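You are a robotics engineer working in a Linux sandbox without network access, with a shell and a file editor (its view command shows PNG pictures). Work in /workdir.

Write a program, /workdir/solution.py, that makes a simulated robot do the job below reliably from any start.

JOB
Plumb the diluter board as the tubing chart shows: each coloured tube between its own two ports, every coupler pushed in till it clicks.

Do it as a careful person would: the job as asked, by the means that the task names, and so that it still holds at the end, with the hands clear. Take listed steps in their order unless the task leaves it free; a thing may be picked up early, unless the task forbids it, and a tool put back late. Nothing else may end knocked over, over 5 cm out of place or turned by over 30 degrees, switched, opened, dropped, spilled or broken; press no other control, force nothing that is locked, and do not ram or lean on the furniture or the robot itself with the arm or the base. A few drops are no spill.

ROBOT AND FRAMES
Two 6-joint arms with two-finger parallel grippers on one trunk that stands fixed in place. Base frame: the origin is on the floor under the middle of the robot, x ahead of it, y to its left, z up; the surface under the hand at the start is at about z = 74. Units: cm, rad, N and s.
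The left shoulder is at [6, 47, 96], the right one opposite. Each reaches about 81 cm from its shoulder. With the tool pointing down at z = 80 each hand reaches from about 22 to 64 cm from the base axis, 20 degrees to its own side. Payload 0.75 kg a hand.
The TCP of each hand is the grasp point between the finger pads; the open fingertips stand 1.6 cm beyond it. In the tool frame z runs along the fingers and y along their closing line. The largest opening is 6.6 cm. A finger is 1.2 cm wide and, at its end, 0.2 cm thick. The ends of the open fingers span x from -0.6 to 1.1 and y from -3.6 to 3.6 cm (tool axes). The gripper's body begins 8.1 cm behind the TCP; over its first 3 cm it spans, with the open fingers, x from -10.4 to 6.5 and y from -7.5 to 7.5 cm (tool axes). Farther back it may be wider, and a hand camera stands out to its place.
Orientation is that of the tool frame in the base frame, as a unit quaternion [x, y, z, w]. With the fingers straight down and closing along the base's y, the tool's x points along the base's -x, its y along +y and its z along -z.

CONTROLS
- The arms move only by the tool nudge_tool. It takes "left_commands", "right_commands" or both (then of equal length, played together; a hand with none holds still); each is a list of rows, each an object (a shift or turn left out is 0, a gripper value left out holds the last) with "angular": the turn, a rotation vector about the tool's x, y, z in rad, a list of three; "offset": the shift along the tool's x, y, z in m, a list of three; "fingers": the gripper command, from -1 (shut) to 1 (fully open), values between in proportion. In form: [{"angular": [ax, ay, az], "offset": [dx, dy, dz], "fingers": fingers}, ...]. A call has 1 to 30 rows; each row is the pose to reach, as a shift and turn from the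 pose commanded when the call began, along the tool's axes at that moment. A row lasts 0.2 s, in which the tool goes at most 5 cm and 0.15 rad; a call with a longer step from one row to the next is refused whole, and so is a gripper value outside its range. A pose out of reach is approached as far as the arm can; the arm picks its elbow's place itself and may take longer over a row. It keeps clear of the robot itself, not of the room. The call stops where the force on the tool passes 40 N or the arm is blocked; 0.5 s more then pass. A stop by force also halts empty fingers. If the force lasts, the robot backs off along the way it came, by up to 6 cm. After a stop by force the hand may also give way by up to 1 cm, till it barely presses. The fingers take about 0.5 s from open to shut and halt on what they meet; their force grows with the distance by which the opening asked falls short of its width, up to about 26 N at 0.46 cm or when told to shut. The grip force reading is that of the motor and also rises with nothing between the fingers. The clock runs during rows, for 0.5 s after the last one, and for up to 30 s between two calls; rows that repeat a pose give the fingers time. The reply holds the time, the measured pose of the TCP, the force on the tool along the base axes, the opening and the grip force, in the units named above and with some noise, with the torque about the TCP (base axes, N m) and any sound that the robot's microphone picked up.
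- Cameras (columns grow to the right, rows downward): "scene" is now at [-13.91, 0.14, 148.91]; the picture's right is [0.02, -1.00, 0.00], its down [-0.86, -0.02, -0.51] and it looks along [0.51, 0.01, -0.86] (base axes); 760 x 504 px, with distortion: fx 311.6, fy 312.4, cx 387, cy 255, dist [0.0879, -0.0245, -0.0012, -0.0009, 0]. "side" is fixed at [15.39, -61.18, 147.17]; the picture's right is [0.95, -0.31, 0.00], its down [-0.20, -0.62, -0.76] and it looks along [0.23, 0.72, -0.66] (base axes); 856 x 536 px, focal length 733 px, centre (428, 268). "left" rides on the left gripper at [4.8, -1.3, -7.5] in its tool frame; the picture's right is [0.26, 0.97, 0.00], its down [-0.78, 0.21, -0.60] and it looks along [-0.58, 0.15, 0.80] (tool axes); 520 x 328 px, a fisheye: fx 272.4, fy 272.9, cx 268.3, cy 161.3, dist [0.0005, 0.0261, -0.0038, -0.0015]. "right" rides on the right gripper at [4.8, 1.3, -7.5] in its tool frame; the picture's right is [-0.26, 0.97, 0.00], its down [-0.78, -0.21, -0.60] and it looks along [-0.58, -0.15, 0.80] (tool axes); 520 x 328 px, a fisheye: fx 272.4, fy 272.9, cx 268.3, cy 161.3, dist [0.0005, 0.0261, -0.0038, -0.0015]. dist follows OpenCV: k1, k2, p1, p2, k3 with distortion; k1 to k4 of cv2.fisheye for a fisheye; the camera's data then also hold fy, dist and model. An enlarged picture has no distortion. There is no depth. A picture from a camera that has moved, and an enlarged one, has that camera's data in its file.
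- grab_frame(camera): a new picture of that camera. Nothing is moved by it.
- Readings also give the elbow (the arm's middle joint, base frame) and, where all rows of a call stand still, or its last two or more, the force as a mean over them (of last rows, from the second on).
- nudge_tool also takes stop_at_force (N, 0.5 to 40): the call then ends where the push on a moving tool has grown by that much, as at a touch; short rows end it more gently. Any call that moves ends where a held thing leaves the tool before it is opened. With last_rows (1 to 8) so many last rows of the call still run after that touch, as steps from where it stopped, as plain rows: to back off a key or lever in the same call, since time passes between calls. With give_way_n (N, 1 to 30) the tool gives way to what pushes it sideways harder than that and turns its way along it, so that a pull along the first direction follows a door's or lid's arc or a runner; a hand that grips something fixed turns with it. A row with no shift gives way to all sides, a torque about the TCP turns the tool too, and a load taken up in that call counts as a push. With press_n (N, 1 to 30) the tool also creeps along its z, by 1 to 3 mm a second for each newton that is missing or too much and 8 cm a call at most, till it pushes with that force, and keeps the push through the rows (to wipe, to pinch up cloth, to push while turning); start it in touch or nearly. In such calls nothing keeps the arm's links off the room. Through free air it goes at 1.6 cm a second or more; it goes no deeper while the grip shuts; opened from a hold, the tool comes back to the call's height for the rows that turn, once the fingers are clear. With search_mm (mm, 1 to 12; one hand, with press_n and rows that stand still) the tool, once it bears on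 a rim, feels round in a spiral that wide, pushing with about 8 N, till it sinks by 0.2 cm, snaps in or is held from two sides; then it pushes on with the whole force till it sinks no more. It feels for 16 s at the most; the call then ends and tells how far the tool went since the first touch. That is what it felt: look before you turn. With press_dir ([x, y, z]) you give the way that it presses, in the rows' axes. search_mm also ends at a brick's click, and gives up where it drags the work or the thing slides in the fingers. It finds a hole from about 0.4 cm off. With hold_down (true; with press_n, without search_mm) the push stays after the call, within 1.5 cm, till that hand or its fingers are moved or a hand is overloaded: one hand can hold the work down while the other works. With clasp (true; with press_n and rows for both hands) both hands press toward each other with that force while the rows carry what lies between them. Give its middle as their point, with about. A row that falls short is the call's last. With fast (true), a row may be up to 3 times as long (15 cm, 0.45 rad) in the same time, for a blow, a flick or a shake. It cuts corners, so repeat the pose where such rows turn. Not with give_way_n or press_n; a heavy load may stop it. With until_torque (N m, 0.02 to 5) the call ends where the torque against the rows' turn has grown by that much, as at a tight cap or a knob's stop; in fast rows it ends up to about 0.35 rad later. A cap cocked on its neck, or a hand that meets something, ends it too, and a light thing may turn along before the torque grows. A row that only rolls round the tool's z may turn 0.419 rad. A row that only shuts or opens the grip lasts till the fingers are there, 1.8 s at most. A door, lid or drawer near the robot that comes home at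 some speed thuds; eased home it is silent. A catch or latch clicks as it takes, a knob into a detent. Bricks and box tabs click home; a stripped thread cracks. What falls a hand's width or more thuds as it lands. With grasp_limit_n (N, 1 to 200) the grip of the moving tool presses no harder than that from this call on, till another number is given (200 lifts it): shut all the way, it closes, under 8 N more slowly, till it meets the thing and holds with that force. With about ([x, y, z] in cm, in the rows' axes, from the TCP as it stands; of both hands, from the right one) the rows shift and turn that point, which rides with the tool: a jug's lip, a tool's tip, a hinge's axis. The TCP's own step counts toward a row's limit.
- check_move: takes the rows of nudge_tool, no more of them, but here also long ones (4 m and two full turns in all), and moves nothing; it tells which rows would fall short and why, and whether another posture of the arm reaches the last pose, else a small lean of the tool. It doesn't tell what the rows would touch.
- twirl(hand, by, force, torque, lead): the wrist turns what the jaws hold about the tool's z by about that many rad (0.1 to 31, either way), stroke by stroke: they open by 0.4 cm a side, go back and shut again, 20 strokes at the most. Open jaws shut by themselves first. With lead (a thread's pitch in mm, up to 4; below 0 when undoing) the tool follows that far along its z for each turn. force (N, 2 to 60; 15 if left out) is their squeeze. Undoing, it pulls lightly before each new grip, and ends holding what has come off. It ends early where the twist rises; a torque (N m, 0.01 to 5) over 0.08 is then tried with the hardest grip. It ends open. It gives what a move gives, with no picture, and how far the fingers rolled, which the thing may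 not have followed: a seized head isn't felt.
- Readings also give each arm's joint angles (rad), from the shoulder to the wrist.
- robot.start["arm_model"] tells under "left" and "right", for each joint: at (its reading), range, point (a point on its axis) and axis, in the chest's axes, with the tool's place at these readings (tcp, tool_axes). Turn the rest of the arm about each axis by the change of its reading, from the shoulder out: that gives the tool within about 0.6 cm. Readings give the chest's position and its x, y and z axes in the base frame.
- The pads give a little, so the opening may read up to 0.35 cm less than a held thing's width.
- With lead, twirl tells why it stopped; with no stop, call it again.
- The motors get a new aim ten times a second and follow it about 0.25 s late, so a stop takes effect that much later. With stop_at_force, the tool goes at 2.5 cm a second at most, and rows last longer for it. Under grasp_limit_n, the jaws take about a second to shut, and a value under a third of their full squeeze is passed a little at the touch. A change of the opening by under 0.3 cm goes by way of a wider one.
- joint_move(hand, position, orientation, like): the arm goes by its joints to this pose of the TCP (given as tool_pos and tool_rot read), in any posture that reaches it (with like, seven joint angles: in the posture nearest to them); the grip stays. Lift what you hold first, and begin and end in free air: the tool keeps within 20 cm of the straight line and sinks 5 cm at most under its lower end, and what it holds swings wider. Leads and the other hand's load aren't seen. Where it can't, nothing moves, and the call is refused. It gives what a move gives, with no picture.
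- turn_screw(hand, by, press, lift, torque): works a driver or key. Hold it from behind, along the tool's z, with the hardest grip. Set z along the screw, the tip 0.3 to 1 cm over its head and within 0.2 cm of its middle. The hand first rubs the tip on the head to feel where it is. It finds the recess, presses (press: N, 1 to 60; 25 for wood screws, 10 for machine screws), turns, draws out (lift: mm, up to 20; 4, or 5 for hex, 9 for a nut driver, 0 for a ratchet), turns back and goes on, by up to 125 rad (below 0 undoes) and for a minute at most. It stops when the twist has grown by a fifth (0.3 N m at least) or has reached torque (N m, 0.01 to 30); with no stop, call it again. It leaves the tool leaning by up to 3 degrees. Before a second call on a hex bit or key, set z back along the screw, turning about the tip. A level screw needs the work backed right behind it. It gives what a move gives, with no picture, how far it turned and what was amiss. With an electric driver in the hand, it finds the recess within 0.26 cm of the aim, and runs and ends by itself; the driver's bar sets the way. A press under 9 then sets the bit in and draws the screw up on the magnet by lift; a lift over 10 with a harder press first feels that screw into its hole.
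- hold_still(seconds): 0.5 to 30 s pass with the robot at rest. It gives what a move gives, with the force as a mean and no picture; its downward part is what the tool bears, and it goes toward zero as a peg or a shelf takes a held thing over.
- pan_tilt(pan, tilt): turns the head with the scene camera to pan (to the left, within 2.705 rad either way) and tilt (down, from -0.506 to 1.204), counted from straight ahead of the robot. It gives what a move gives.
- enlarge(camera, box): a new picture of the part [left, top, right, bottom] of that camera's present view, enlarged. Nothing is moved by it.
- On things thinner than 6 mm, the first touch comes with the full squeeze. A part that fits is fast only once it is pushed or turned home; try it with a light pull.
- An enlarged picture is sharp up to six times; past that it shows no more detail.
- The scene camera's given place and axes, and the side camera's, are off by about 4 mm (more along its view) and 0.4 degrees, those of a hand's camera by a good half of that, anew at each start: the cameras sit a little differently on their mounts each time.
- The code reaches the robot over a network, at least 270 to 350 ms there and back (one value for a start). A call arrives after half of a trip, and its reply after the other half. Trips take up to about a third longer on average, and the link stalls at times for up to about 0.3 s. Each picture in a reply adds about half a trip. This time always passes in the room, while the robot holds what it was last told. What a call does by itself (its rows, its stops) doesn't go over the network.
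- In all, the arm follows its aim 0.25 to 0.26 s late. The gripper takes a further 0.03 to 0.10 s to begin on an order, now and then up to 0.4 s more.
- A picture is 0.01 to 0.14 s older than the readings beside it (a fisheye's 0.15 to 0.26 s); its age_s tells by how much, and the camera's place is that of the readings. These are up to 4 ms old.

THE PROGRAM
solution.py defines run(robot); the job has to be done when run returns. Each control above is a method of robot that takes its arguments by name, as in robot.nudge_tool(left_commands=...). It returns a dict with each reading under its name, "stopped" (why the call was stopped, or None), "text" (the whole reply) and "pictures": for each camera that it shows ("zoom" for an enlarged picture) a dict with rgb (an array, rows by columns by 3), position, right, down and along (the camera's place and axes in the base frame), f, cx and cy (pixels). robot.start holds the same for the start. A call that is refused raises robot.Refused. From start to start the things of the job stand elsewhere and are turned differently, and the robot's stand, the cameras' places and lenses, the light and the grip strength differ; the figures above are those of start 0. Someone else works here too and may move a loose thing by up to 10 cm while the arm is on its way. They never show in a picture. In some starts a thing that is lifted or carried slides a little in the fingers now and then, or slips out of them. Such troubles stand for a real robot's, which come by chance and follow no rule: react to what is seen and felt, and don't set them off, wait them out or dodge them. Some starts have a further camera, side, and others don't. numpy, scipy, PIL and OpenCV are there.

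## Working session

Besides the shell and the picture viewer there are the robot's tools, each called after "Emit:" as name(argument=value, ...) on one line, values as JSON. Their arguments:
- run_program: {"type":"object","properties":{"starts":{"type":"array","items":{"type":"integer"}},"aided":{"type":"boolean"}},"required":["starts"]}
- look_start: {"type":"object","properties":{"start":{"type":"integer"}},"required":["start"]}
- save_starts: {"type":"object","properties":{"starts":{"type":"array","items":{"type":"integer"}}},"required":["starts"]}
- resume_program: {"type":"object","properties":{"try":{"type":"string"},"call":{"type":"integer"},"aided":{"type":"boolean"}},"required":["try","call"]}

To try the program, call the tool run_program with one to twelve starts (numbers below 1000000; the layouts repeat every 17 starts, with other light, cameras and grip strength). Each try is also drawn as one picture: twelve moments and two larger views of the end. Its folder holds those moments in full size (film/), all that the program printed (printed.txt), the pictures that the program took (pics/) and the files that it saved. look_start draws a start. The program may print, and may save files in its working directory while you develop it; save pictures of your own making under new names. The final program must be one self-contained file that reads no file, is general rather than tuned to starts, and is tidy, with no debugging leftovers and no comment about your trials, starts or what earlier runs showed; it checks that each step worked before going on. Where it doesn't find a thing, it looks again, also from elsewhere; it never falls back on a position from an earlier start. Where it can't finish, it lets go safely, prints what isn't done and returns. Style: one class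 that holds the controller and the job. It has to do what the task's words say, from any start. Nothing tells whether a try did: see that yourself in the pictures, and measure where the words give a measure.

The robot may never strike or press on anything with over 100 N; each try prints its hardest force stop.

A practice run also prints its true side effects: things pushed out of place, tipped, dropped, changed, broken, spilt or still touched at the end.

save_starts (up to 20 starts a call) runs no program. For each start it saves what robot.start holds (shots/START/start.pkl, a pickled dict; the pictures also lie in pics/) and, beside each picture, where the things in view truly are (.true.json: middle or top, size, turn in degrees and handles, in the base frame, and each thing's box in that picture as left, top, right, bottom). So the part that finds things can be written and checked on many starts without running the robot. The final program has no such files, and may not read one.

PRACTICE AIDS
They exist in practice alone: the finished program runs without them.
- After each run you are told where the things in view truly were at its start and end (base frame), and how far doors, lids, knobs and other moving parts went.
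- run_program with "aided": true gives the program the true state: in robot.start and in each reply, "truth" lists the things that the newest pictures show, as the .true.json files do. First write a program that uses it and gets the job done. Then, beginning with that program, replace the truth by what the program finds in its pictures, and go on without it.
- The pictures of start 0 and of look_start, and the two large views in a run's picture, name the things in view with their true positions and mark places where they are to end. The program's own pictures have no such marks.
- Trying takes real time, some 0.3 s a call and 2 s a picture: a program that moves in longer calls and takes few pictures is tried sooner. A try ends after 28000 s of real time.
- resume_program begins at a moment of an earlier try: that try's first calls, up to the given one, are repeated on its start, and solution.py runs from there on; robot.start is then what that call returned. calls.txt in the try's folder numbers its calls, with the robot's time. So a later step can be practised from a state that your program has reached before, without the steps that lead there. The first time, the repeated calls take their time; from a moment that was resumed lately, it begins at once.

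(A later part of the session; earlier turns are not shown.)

Emit:
run_program(starts=[4011,4012,4013,4014,4015,4016,4017,4018,4019,4020,4021,4022])

```text
start 4011: the program ran to its end; ended at 762 s after 363 calls; force stops 0; side effects: none; picture: runs/031_start4011/film.png
truly, at the start (base frame, cm): black tube middle [24.7, -4.0, 74.3]; black coupler middle [24.5, 15.0, 74.7], turned 0.0 degrees; black coupler middle [24.5, -23.0, 74.7], turned 0.0 degrees; blue tube middle [27.7, -13.7, 74.3]; blue coupler middle [27.2, 1.3, 74.7], turned 1.0 degrees; blue coupler middle [27.9, -28.7, 74.7], turned 1.0 degrees; green tube middle [30.2, 2.7, 74.4]; green coupler middle [28.7, 16.1, 74.7], turned 6.0 degrees; green coupler middle [31.4, -10.8, 74.7], turned 6.0 degrees; red tube middle [36.5, -9.3, 74.4]; red coupler middle [34.3, 3.0, 74.7], turned 10.0 degrees; red coupler middle [38.6, -21.6, 74.7], turned 10.0 degrees; yellow tube middle [38.7, 3.6, 74.4]; yellow coupler middle [38.8, 16.1, 74.7], turned -1.0 degrees; yellow coupler middle [38.4, -8.9, 74.7], turned -1.0 degrees; crusted mirror middle [52.5, -45.0, 76.0], turned -90.0 degrees
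truly, at the end (base frame, cm): black tube middle [50.7, -12.5, 87.2]; black coupler middle [46.6, -1.5, 78.7], turned -56.0 degrees; black coupler middle [54.2, -23.0, 78.7], turned -164.0 degrees; blue tube middle [55.3, 8.7, 86.4]; blue coupler middle [54.2, 15.0, 78.7], turned -1.0 degrees; blue coupler middle [55.8, 2.0, 78.7], turned -73.0 degrees; green tube middle [51.6, -9.2, 85.9]; green coupler middle [46.6, -8.0, 78.7], turned -69.0 degrees; green coupler middle [55.8, -10.0, 78.7], turned -117.0 degrees; red tube middle [47.4, 11.0, 85.5]; red coupler middle [47.8, 15.0, 78.7], turned -80.0 degrees; red coupler middle [46.6, 8.0, 78.7], turned -150.0 degrees; yellow tube middle [47.3, -19.0, 85.5]; yellow coupler middle [46.6, -15.9, 78.7], turned -31.0 degrees; yellow coupler middle [47.8, -23.0, 78.7], turned -52.0 degrees; thumb nut middle [41.7, -57.8, 82.8], turned -90.0 degrees
All ten couplers clicked home.

start 4012: the program ran to its end; ended at 752 s after 330 calls; force stops 0; side effects: none; picture: runs/031_start4012/film.png
truly, at the start (base frame, cm): black tube middle [24.9, 11.6, 74.3]; black coupler middle [25.8, 30.6, 74.7], turned -3.0 degrees; black coupler middle [23.7, -7.3, 74.7], turned -3.0 degrees; blue tube middle [28.3, 4.3, 74.3]; blue coupler middle [27.8, 19.2, 74.7], turned 1.0 degrees; blue coupler middle [28.5, -10.7, 74.7], turned 1.0 degrees; green tube middle [32.4, 15.3, 74.4]; green coupler middle [34.0, 28.7, 74.7], turned -7.0 degrees; green coupler middle [30.6, 2.0, 74.7], turned -7.0 degrees; red tube middle [38.2, -5.2, 74.4]; red coupler middle [35.9, 7.1, 74.7], turned 10.0 degrees; red coupler middle [40.4, -17.5, 74.7], turned 10.0 degrees; yellow tube middle [40.1, 10.0, 74.4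]; yellow coupler middle [39.7, 22.5, 74.7], turned 1.0 degrees; yellow coupler middle [40.3, -2.5, 74.7], turned 1.0 degrees; crusted mirror middle [52.5, -35.0, 76.0], turned -90.0 degrees
truly, at the end (base frame, cm): black tube middle [50.7, -2.5, 87.2]; black coupler middle [46.6, 8.5, 78.7], turned -46.0 degrees; black coupler middle [54.2, -13.0, 78.7], turned -179.0 degrees; blue tube middle [55.2, 18.2, 86.3]; blue coupler middle [54.2, 25.0, 78.7], turned -58.0 degrees; blue coupler middle [55.8, 12.0, 78.7], turned -174.0 degrees; green tube middle [51.6, 1.0, 85.9]; green coupler middle [46.6, 2.0, 78.7], turned -66.0 degrees; green coupler middle [55.8, 0.0, 78.7], turned -123.0 degrees; red tube middle [47.5, 20.9, 85.5]; red coupler middle [47.8, 25.0, 78.7], turned -68.0 degrees; red coupler middle [46.6, 18.0, 78.7], turned -128.0 degrees; yellow tube middle [47.4, -9.0, 85.5]; yellow coupler middle [46.6, -6.0, 78.7], turned -14.0 degrees; yellow coupler middle [47.8, -13.0, 78.7], turned -63.0 degrees; thumb nut middle [41.7, -47.8, 82.8], turned -90.0 degrees
All ten couplers clicked home.

start 4013: the program ran to its end; ended at 842 s after 382 calls; force stops 0; side effects: none; picture: runs/031_start4013/film.png
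truly, at the start (base frame, cm): black tube middle [30.9, -5.6, 74.3]; black coupler middle [29.5, 13.4, 74.7], turned 4.0 degrees; black coupler middle [31.9, -24.6, 74.7], turned 4.0 degrees; blue tube middle [33.0, -1.4, 74.3]; blue coupler middle [33.2, 13.6, 74.7], turned -1.0 degrees; blue coupler middle [32.6, -16.4, 74.7], turned -1.0 degrees; green tube middle [37.0, 5.9, 74.4]; green coupler middle [37.4, 19.4, 74.7], turned -2.0 degrees; green coupler middle [36.4, -7.6, 74.7], turned -2.0 degrees; red tube middle [38.4, -6.3, 74.4]; red coupler middle [39.1, 6.2, 74.7], turned -4.0 degrees; red coupler middle [37.4, -18.8, 74.7], turned -4.0 degrees; yellow tube middle [43.6, 11.1, 74.4]; yellow coupler middle [44.5, 23.6, 74.7], turned -5.0 degrees; yellow coupler middle [42.5, -1.3, 74.7], turned -5.0 degrees
truly, at the end (base frame, cm): black tube middle [55.8, -7.0, 87.2]; black coupler middle [51.6, 3.5, 78.7], turned 38.0 degrees; black coupler middle [59.2, -18.0, 78.7], turned -90.0 degrees; blue tube middle [60.1, 13.1, 86.3]; blue coupler middle [59.2, 20.0, 78.7], turned -47.0 degrees; blue coupler middle [60.7, 7.0, 78.7], turned 162.0 degrees; green tube middle [56.6, -4.0, 85.9]; green coupler middle [51.6, -3.0, 78.7], turned -55.0 degrees; green coupler middle [60.8, -5.0, 78.7], turned -112.0 degrees; red tube middle [52.5, 15.9, 85.5]; red coupler middle [52.8, 20.0, 78.7], turned -66.0 degrees; red coupler middle [51.6, 13.0, 78.7], turned -120.0 degrees; yellow tube middle [52.5, -13.9, 85.5]; yellow coupler middle [51.6, -11.0, 78.7], turned -3.0 degrees; yellow coupler middle [52.8, -18.0, 78.7], turned -68.0 degrees; thumb nut middle [46.7, -52.8, 82.8], turned -90.0 degrees
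All ten couplers clicked home.

start 4014: the program ran to its end; ended at 749 s after 332 calls; force stops 0; side effects: none; picture: runs/031_start4014/film.png
truly, at the start (base frame, cm): black tube middle [26.7, 1.8, 74.3]; black coupler middle [29.1, 20.6, 74.7], turned -8.0 degrees; black coupler middle [23.9, -17.0, 74.7], turned -8.0 degrees; blue tube middle [28.9, -10.0, 74.3]; blue coupler middle [29.2, 5.0, 74.7], turned -2.0 degrees; blue coupler middle [28.2, -25.0, 74.7], turned -2.0 degrees; green tube middle [31.8, -1.8, 74.4]; green coupler middle [30.3, 11.6, 74.7], turned 5.0 degrees; green coupler middle [32.9, -15.3, 74.7], turned 5.0 degrees; red tube middle [35.2, -9.6, 74.4]; red coupler middle [36.3, 2.9, 74.7], turned -5.0 degrees; red coupler middle [34.0, -22.0, 74.7], turned -5.0 degrees; yellow tube middle [39.0, -0.1, 74.4]; yellow coupler middle [37.1, 12.3, 74.7], turned 8.0 degrees; yellow coupler middle [40.7, -12.5, 74.7], turned 8.0 degrees
truly, at the end (base frame, cm): black tube middle [50.7, -12.4, 87.2]; black coupler middle [46.6, -1.5, 78.7], turned -53.0 degrees; black coupler middle [54.2, -23.0, 78.7], turned -144.0 degrees; blue tube middle [55.3, 8.8, 86.4]; blue coupler middle [54.2, 15.0, 78.7], turned 26.0 degrees; blue coupler middle [55.8, 2.0, 78.7], turned -81.0 degrees; green tube middle [51.5, -9.0, 85.9]; green coupler middle [46.6, -8.0, 78.7], turned -9.0 degrees; green coupler middle [55.8, -10.0, 78.7], turned -138.0 degrees; red tube middle [47.3, 11.1, 85.5]; red coupler middle [47.8, 15.0, 78.7], turned -76.0 degrees; red coupler middle [46.6, 8.0, 78.7], turned -111.0 degrees; yellow tube middle [47.4, -18.9, 85.5]; yellow coupler middle [46.6, -15.9, 78.7], turned -23.0 degrees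; yellow coupler middle [47.8, -23.0, 78.7], turned -63.0 degrees; thumb nut middle [41.7, -57.8, 82.8], turned -90.0 degrees
All ten couplers clicked home.

start 4015: the program ran to its end; ended at 803 s after 350 calls; force stops 0; side effects: none; picture: runs/031_start4015/film.png
truly, at the start (base frame, cm): black tube middle [28.6, 7.2, 74.3]; black coupler middle [28.1, 26.2, 74.7], turned 1.0 degrees; black coupler middle [28.7, -11.8, 74.7], turned 1.0 degrees; blue tube middle [32.4, -4.2, 74.3]; blue coupler middle [33.8, 10.8, 74.7], turned -6.0 degrees; blue coupler middle [30.8, -19.1, 74.7], turned -6.0 degrees; green tube middle [38.1, 10.2, 74.4]; green coupler middle [38.8, 23.6, 74.7], turned -4.0 degrees; green coupler middle [37.2, -3.3, 74.7], turned -4.0 degrees; red tube middle [43.8, -13.6, 74.4]; red coupler middle [42.3, -1.2, 74.7], turned 9.0 degrees; red coupler middle [43.7, -26.1, 74.7], turned -4.0 degrees; yellow tube middle [40.6, -2.6, 74.4]; yellow coupler middle [43.8, 9.5, 74.7], turned -15.0 degrees; yellow coupler middle [37.3, -14.6, 74.7], turned -15.0 degrees
truly, at the end (base frame, cm): black tube middle [55.8, -6.9, 87.2]; black coupler middle [51.6, 3.5, 78.7], turned 62.0 degrees; black coupler middle [59.2, -18.0, 78.7], turned -90.0 degrees; blue tube middle [60.2, 13.0, 86.3]; blue coupler middle [59.2, 20.0, 78.7], turned -55.0 degrees; blue coupler middle [60.8, 7.0, 78.7], turned 163.0 degrees; green tube middle [56.6, -4.0, 85.9]; green coupler middle [51.6, -3.0, 78.7], turned -54.0 degrees; green coupler middle [60.8, -5.0, 78.7], turned -86.0 degrees; red tube middle [52.5, 16.0, 85.5]; red coupler middle [52.8, 20.0, 78.7], turned -66.0 degrees; red coupler middle [51.6, 13.0, 78.7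], turned -120.0 degrees; yellow tube middle [52.5, -13.8, 85.5]; yellow coupler middle [51.6, -11.0, 78.7], turned -6.0 degrees; yellow coupler middle [52.8, -18.0, 78.7], turned -76.0 degrees; thumb nut middle [46.7, -52.8, 82.8], turned -90.0 degrees
All ten couplers clicked home.

start 4016: the program ran to its end; ended at 969 s after 433 calls; force stops 0; side effects: none; picture: runs/031_start4016/film.png
truly, at the start (base frame, cm): black tube middle [23.4, -1.1, 74.3]; black coupler middle [23.7, 17.9, 74.7], turned -1.0 degrees; black coupler middle [22.8, -20.1, 74.7], turned -1.0 degrees; blue tube middle [29.0, -3.5, 74.3]; blue coupler middle [27.3, 11.4, 74.7], turned 6.0 degrees; blue coupler middle [30.4, -18.4, 74.7], turned 6.0 degrees; green tube middle [30.2, 5.9, 74.4]; green coupler middle [28.1, 19.2, 74.7], turned 9.0 degrees; green coupler middle [32.1, -7.5, 74.7], turned 9.0 degrees; red tube middle [36.5, -5.4, 74.4]; red coupler middle [35.4, 7.1, 74.7], turned 5.0 degrees; red coupler middle [37.5, -17.8, 74.7], turned 5.0 degrees; yellow tube middle [40.1, 8.3, 74.4]; yellow coupler middle [41.4, 20.7, 74.7], turned -7.0 degrees; yellow coupler middle [38.6, -4.1, 74.7], turned -7.0 degrees; crusted mirror middle [52.5, -40.0, 76.0], turned -90.0 degrees
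truly, at the end (base frame, cm): black tube middle [50.7, -6.8, 87.2]; black coupler middle [46.6, 3.5, 78.7], turned 62.0 degrees; black coupler middle [54.2, -18.0, 78.7], turned -79.0 degrees; blue tube middle [55.1, 13.1, 86.3]; blue coupler middle [54.2, 20.0, 78.7], turned -58.0 degrees; blue coupler middle [55.8, 7.0, 78.7], turned -178.0 degrees; green tube middle [51.2, -3.1, 85.8]; green coupler middle [46.6, -3.0, 78.7], turned 50.0 degrees; green coupler middle [55.8, -5.0, 78.7], turned -79.0 degrees; red tube middle [47.5, 15.9, 85.5]; red coupler middle [47.8, 20.0, 78.7], turned -69.0 degrees; red coupler middle [46.6, 13.0, 78.7], turned -131.0 degrees; yellow tube middle [47.5, -13.9, 85.5]; yellow coupler middle [46.6, -11.0, 78.7], turned -31.0 degrees; yellow coupler middle [47.8, -18.0, 78.7], turned -60.0 degrees; thumb nut middle [41.7, -52.8, 82.8], turned -90.0 degrees
All ten couplers clicked home.

start 4017: the program ran to its end; ended at 940 s after 426 calls; force stops 0; side effects: none; picture: runs/031_start4017/film.png
truly, at the start (base frame, cm): black tube middle [30.0, 1.5, 74.3]; black coupler middle [30.6, 20.5, 74.7], turned -2.0 degrees; black coupler middle [29.0, -17.4, 74.7], turned -2.0 degrees; blue tube middle [36.7, -10.4, 74.3]; blue coupler middle [33.0, 4.2, 74.7], turned 14.0 degrees; blue coupler middle [40.2, -25.0, 74.7], turned 14.0 degrees; green tube middle [35.8, 10.7, 74.4]; green coupler middle [35.3, 24.2, 74.7], turned 2.0 degrees; green coupler middle [36.1, -2.8, 74.7], turned 2.0 degrees; red tube middle [40.6, -4.9, 74.4]; red coupler middle [40.8, 7.6, 74.7], turned -1.0 degrees; red coupler middle [40.2, -17.4, 74.7], turned -1.0 degrees; yellow tube middle [43.3, 9.0, 74.4];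 yellow coupler middle [41.4, 21.3, 74.7], turned 9.0 degrees; yellow coupler middle [45.1, -3.4, 74.7], turned 9.0 degrees
truly, at the end (base frame, cm): black tube middle [55.8, -6.8, 87.2]; black coupler middle [51.6, 3.5, 78.7], turned 62.0 degrees; black coupler middle [59.2, -18.0, 78.7], turned -97.0 degrees; blue tube middle [60.1, 13.1, 86.4]; blue coupler middle [59.2, 20.0, 78.7], turned -45.0 degrees; blue coupler middle [60.8, 7.0, 78.7], turned 149.0 degrees; green tube middle [56.6, -4.1, 85.9]; green coupler middle [51.6, -3.0, 78.7], turned -53.0 degrees; green coupler middle [60.8, -5.0, 78.7], turned -107.0 degrees; red tube middle [52.5, 16.0, 85.5]; red coupler middle [52.8, 20.0, 78.7], turned -66.0 degrees; red coupler middle [51.6, 13.0, 78.7], turned -131.0 degrees; yellow tube middle [52.4, -13.9, 85.5]; yellow coupler middle [51.6, -11.0, 78.7], turned -14.0 degrees; yellow coupler middle [52.8, -18.0, 78.7], turned -68.0 degrees; thumb nut middle [46.7, -52.8, 82.8], turned -90.0 degrees
All ten couplers clicked home.

start 4018: the program ran to its end; ended at 854 s after 372 calls; force stops 0; side effects: none; picture: runs/031_start4018/film.png
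truly, at the start (base frame, cm): black tube middle [22.7, -1.5, 74.3]; black coupler middle [22.3, 17.5, 74.7], turned 1.0 degrees; black coupler middle [22.8, -20.5, 74.7], turned 1.0 degrees; blue tube middle [28.1, 1.5, 74.3]; blue coupler middle [26.2, 16.4, 74.7], turned 6.0 degrees; blue coupler middle [29.6, -13.4, 74.7], turned 6.0 degrees; green tube middle [32.4, 15.4, 74.4]; green coupler middle [33.3, 28.9, 74.7], turned -4.0 degrees; green coupler middle [31.3, 1.9, 74.7], turned -4.0 degrees; red tube middle [36.6, 0.4, 74.4]; red coupler middle [36.4, 12.9, 74.7], turned 0.0 degrees; red coupler middle [36.6, -12.1, 74.7], turned 0.0 degrees; yellow tube middle [39.0, 16.2, 74.4]; yellow coupler middle [39.5, 28.7, 74.7], turned -2.0 degrees; yellow coupler middle [38.4, 3.7, 74.7], turned -2.0 degrees; crusted mirror middle [52.5, -35.0, 76.0], turned -90.0 degrees
truly, at the end (base frame, cm): black tube middle [50.5, -2.0, 87.2]; black coupler middle [46.6, 8.5, 78.7], turned -53.0 degrees; black coupler middle [54.2, -12.9, 78.7], turned -131.0 degrees; blue tube middle [55.1, 18.2, 86.3]; blue coupler middle [54.2, 25.0, 78.7], turned -65.0 degrees; blue coupler middle [55.8, 12.0, 78.7], turned 154.0 degrees; green tube middle [51.6, 0.8, 85.9]; green coupler middle [46.6, 2.1, 78.7], turned -66.0 degrees; green coupler middle [55.8, 0.0, 78.7], turned -121.0 degrees; red tube middle [47.3, 21.0, 85.5]; red coupler middle [47.8, 25.1, 78.7], turned -91.0 degrees; red coupler middle [46.6, 18.0, 78.7], turned -118.0 degrees; yellow tube middle [47.4, -8.9, 85.5]; yellow coupler middle [46.6, -6.0, 78.7], turned -27.0 degrees; yellow coupler middle [47.8, -13.0, 78.7], turned -57.0 degrees; thumb nut middle [41.7, -47.8, 82.8], turned -90.0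 degrees
All ten couplers clicked home.

start 4019: the program ran to its end; ended at 796 s after 376 calls; force stops 0; side effects: none; picture: runs/031_start4019/film.png
truly, at the start (base frame, cm): black tube middle [24.9, -0.2, 74.3]; black coupler middle [24.9, 18.8, 74.7], turned -1.0 degrees; black coupler middle [24.5, -19.2, 74.7], turned -1.0 degrees; blue tube middle [40.2, -12.6, 74.3]; blue coupler middle [41.3, 2.3, 74.7], turned -6.0 degrees; blue coupler middle [39.1, -27.6, 74.7], turned -4.0 degrees; green tube middle [34.5, 11.6, 74.6]; green coupler middle [39.1, 24.3, 74.7], turned -22.0 degrees; green coupler middle [29.3, -0.9, 74.7], turned 159.0 degrees; red tube middle [35.2, -9.5, 74.4]; red coupler middle [35.8, 3.0, 74.7], turned -3.0 degrees; red coupler middle [34.5, -22.0, 74.7], turned -3.0 degrees; yellow tube middle [34.9, 11.7, 74.4]; yellow coupler middle [31.7, 23.8, 74.7], turned 15.0 degrees; yellow coupler middle [37.9, -0.4, 74.7], turned 14.0 degrees; crusted mirror middle [52.5, -40.0, 76.0], turned -90.0 degrees
truly, at the end (base frame, cm): black tube middle [50.8, -6.8, 87.2]; black coupler middle [46.6, 3.5, 78.7], turned 62.0 degrees; black coupler middle [54.2, -18.0, 78.7], turned -99.0 degrees; blue tube middle [55.3, 13.9, 86.4]; blue coupler middle [54.2, 20.0, 78.7], turned 44.0 degrees; blue coupler middle [55.8, 7.0, 78.7], turned -101.0 degrees; green tube middle [51.2, -4.4, 85.8]; green coupler middle [46.6, -3.0, 78.7], turned 26.0 degrees; green coupler middle [55.8, -5.0, 78.7], turned 140.0 degrees; red tube middle [47.3, 16.0, 85.5]; red coupler middle [47.8, 20.0, 78.7], turned -73.0 degrees; red coupler middle [46.6, 13.0, 78.7], turned -101.0 degrees; yellow tube middle [47.4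, -14.0, 85.5]; yellow coupler middle [46.6, -11.0, 78.7], turned -4.0 degrees; yellow coupler middle [47.8, -18.0, 78.7], turned -68.0 degrees; thumb nut middle [41.7, -52.8, 82.8], turned -90.0 degrees
All ten couplers clicked home.

start 4020: the program ran to its end; ended at 971 s after 413 calls; force stops 0; side effects: none; picture: runs/031_start4020/film.png
truly, at the start (base frame, cm): black tube middle [28.6, -6.7, 74.3]; black coupler middle [29.2, 12.3, 74.7], turned -2.0 degrees; black coupler middle [27.7, -25.7, 74.7], turned -2.0 degrees; blue tube middle [35.2, -12.6, 74.3]; blue coupler middle [32.5, 2.2, 74.7], turned 10.0 degrees; blue coupler middle [37.7, -27.4, 74.7], turned 10.0 degrees; green tube middle [40.6, 6.8, 74.4]; green coupler middle [44.3, 19.8, 74.7], turned -17.0 degrees; green coupler middle [36.6, -6.1, 74.7], turned -16.0 degrees; red tube middle [40.9, -7.4, 74.6]; red coupler middle [36.4, 4.3, 74.7], turned 9.0 degrees; red coupler middle [44.8, -19.3, 74.7], turned 17.0 degrees; yellow tube middle [43.2, 0.1, 74.6]; yellow coupler middle [40.1, 12.2, 74.7], turned 3.0 degrees; yellow coupler middle [46.0, -12.1, 74.7], turned 13.0 degrees
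truly, at the end (base frame, cm): black tube middle [55.8, -12.0, 87.2]; black coupler middle [51.6, -1.5, 78.7], turned 26.0 degrees; black coupler middle [59.2, -23.0, 78.7], turned -88.0 degrees; blue tube middle [60.1, 8.0, 86.3]; blue coupler middle [59.2, 15.0, 78.7], turned -47.0 degrees; blue coupler middle [60.8, 2.0, 78.7], turned 148.0 degrees; green tube middle [57.2, -8.1, 85.3]; green coupler middle [60.8, -10.0, 78.7], turned 91.0 degrees; green coupler middle [51.6, -8.0, 78.7], turned -79.0 degrees; red tube middle [51.9, 11.1, 85.4]; red coupler middle [52.8, 15.0, 78.7], turned 112.0 degrees; red coupler middle [51.6, 8.0, 78.7], turned 50.0 degrees; yellow tube middle [52.2, -19.9, 85.5]; yellow coupler middle [51.6, -16.0, 78.7], turned -114.0 degrees; yellow coupler middle [52.8, -23.0, 78.7], turned -42.0 degrees; thumb nut middle [46.7, -57.8, 82.8], turned -90.0 degrees
All ten couplers clicked home.

start 4021: the program ran to its end; ended at 765 s after 342 calls; force stops 0; side effects: none; picture: runs/031_start4021/film.png
truly, at the start (base frame, cm): black tube middle [29.3, 6.5, 74.3]; black coupler middle [29.2, 25.5, 74.7], turned 0.0 degrees; black coupler middle [29.1, -12.5, 74.7], turned 0.0 degrees; blue tube middle [33.0, -0.7, 74.3]; blue coupler middle [31.9, 14.3, 74.7], turned 4.0 degrees; blue coupler middle [33.8, -15.7, 74.7], turned 4.0 degrees; green tube middle [37.4, 10.2, 74.4]; green coupler middle [38.1, 23.7, 74.7], turned -4.0 degrees; green coupler middle [36.5, -3.2, 74.7], turned -3.0 degrees; red tube middle [41.8, -4.6, 74.4]; red coupler middle [39.4, 7.7, 74.7], turned 9.0 degrees; red coupler middle [44.3, -16.9, 74.7], turned 12.0 degrees; yellow tube middle [43.9, 9.2, 74.4]; yellow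 coupler middle [42.2, 21.6, 74.7], turned 5.0 degrees; yellow coupler middle [46.2, -3.1, 74.7], turned 12.0 degrees; crusted mirror middle [57.5, -35.0, 76.0], turned -90.0 degrees
truly, at the end (base frame, cm): black tube middle [55.7, -2.3, 87.2]; black coupler middle [51.6, 8.5, 78.7], turned -59.0 degrees; black coupler middle [59.2, -13.0, 78.7], turned -127.0 degrees; blue tube middle [60.3, 18.0, 86.3]; blue coupler middle [59.2, 25.0, 78.7], turned -52.0 degrees; blue coupler middle [60.8, 12.0, 78.7], turned 168.0 degrees; green tube middle [56.8, 1.0, 85.8]; green coupler middle [51.6, 2.0, 78.7], turned -58.0 degrees; green coupler middle [60.8, 0.0, 78.7], turned -148.0 degrees; red tube middle [52.4, 21.0, 85.5]; red coupler middle [52.8, 25.0, 78.7], turned -69.0 degrees; red coupler middle [51.6, 18.0, 78.7], turned -106.0 degrees; yellow tube middle [52.7, -10.0, 85.5]; yellow coupler middle [51.6, -6.0, 78.7], turned 1.0 degrees; yellow coupler middle [52.8, -13.0, 78.7], turned -122.0 degrees; thumb nut middle [46.7, -47.8, 82.8], turned -90.0 degrees
All ten couplers clicked home.

start 4022: the program ran to its end; ended at 874 s after 389 calls; force stops 0; side effects: none; picture: runs/031_start4022/film.png
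truly, at the start (base frame, cm): black tube middle [28.1, -2.3, 74.3]; black coupler middle [28.2, 16.7, 74.7], turned -1.0 degrees; black coupler middle [27.7, -21.3, 74.7], turned -1.0 degrees; blue tube middle [32.4, 2.4, 74.3]; blue coupler middle [32.6, 17.4, 74.7], turned -1.0 degrees; blue coupler middle [32.0, -12.6, 74.7], turned -1.0 degrees; green tube middle [39.5, 10.6, 74.4]; green coupler middle [41.3, 24.0, 74.7], turned -8.0 degrees; green coupler middle [37.4, -2.7, 74.7], turned -8.0 degrees; red tube middle [40.2, -7.5, 74.4]; red coupler middle [40.6, 4.9, 74.7], turned -2.0 degrees; red coupler middle [39.7, -20.0, 74.7], turned -2.0 degrees; yellow tube middle [44.6, 2.7, 74.4]; yellow coupler middle [44.7, 15.2, 74.7], turned 0.0 degrees; yellow coupler middle [44.5, -9.8, 74.7], turned 0.0 degrees; crusted mirror middle [57.5, -40.0, 76.0], turned -90.0 degrees
truly, at the end (base frame, cm): black tube middle [55.8, -6.8, 87.2]; black coupler middle [51.6, 3.5, 78.7], turned 74.0 degrees; black coupler middle [59.2, -18.0, 78.7], turned -93.0 degrees; blue tube middle [60.1, 13.0, 86.3]; blue coupler middle [59.2, 20.0, 78.7], turned -54.0 degrees; blue coupler middle [60.8, 7.0, 78.7], turned 162.0 degrees; green tube middle [56.5, -3.9, 85.9]; green coupler middle [51.6, -3.0, 78.7], turned -51.0 degrees; green coupler middle [60.8, -5.0, 78.7], turned -107.0 degrees; red tube middle [52.5, 16.0, 85.5]; red coupler middle [52.8, 20.0, 78.7], turned -65.0 degrees; red coupler middle [51.6, 13.0, 78.7], turned -125.0 degrees; yellow tube middle [52.4, -14.0, 85.5]; yellow coupler middle [51.6, -11.0, 78.7], turned -22.0 degrees; yellow coupler middle [52.8, -18.0, 78.7], turned -76.0 degrees; thumb nut middle [46.7, -52.8, 82.8], turned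 -90.0 degrees
All ten couplers clicked home.
```

```bash
cd /workdir && md5sum solution.py dev/solution_031.py
```

```text
8a5a9d6716fae43eaebefdbfc4e224f1  solution.py
8a5a9d6716fae43eaebefdbfc4e224f1  dev/solution_031.py
```

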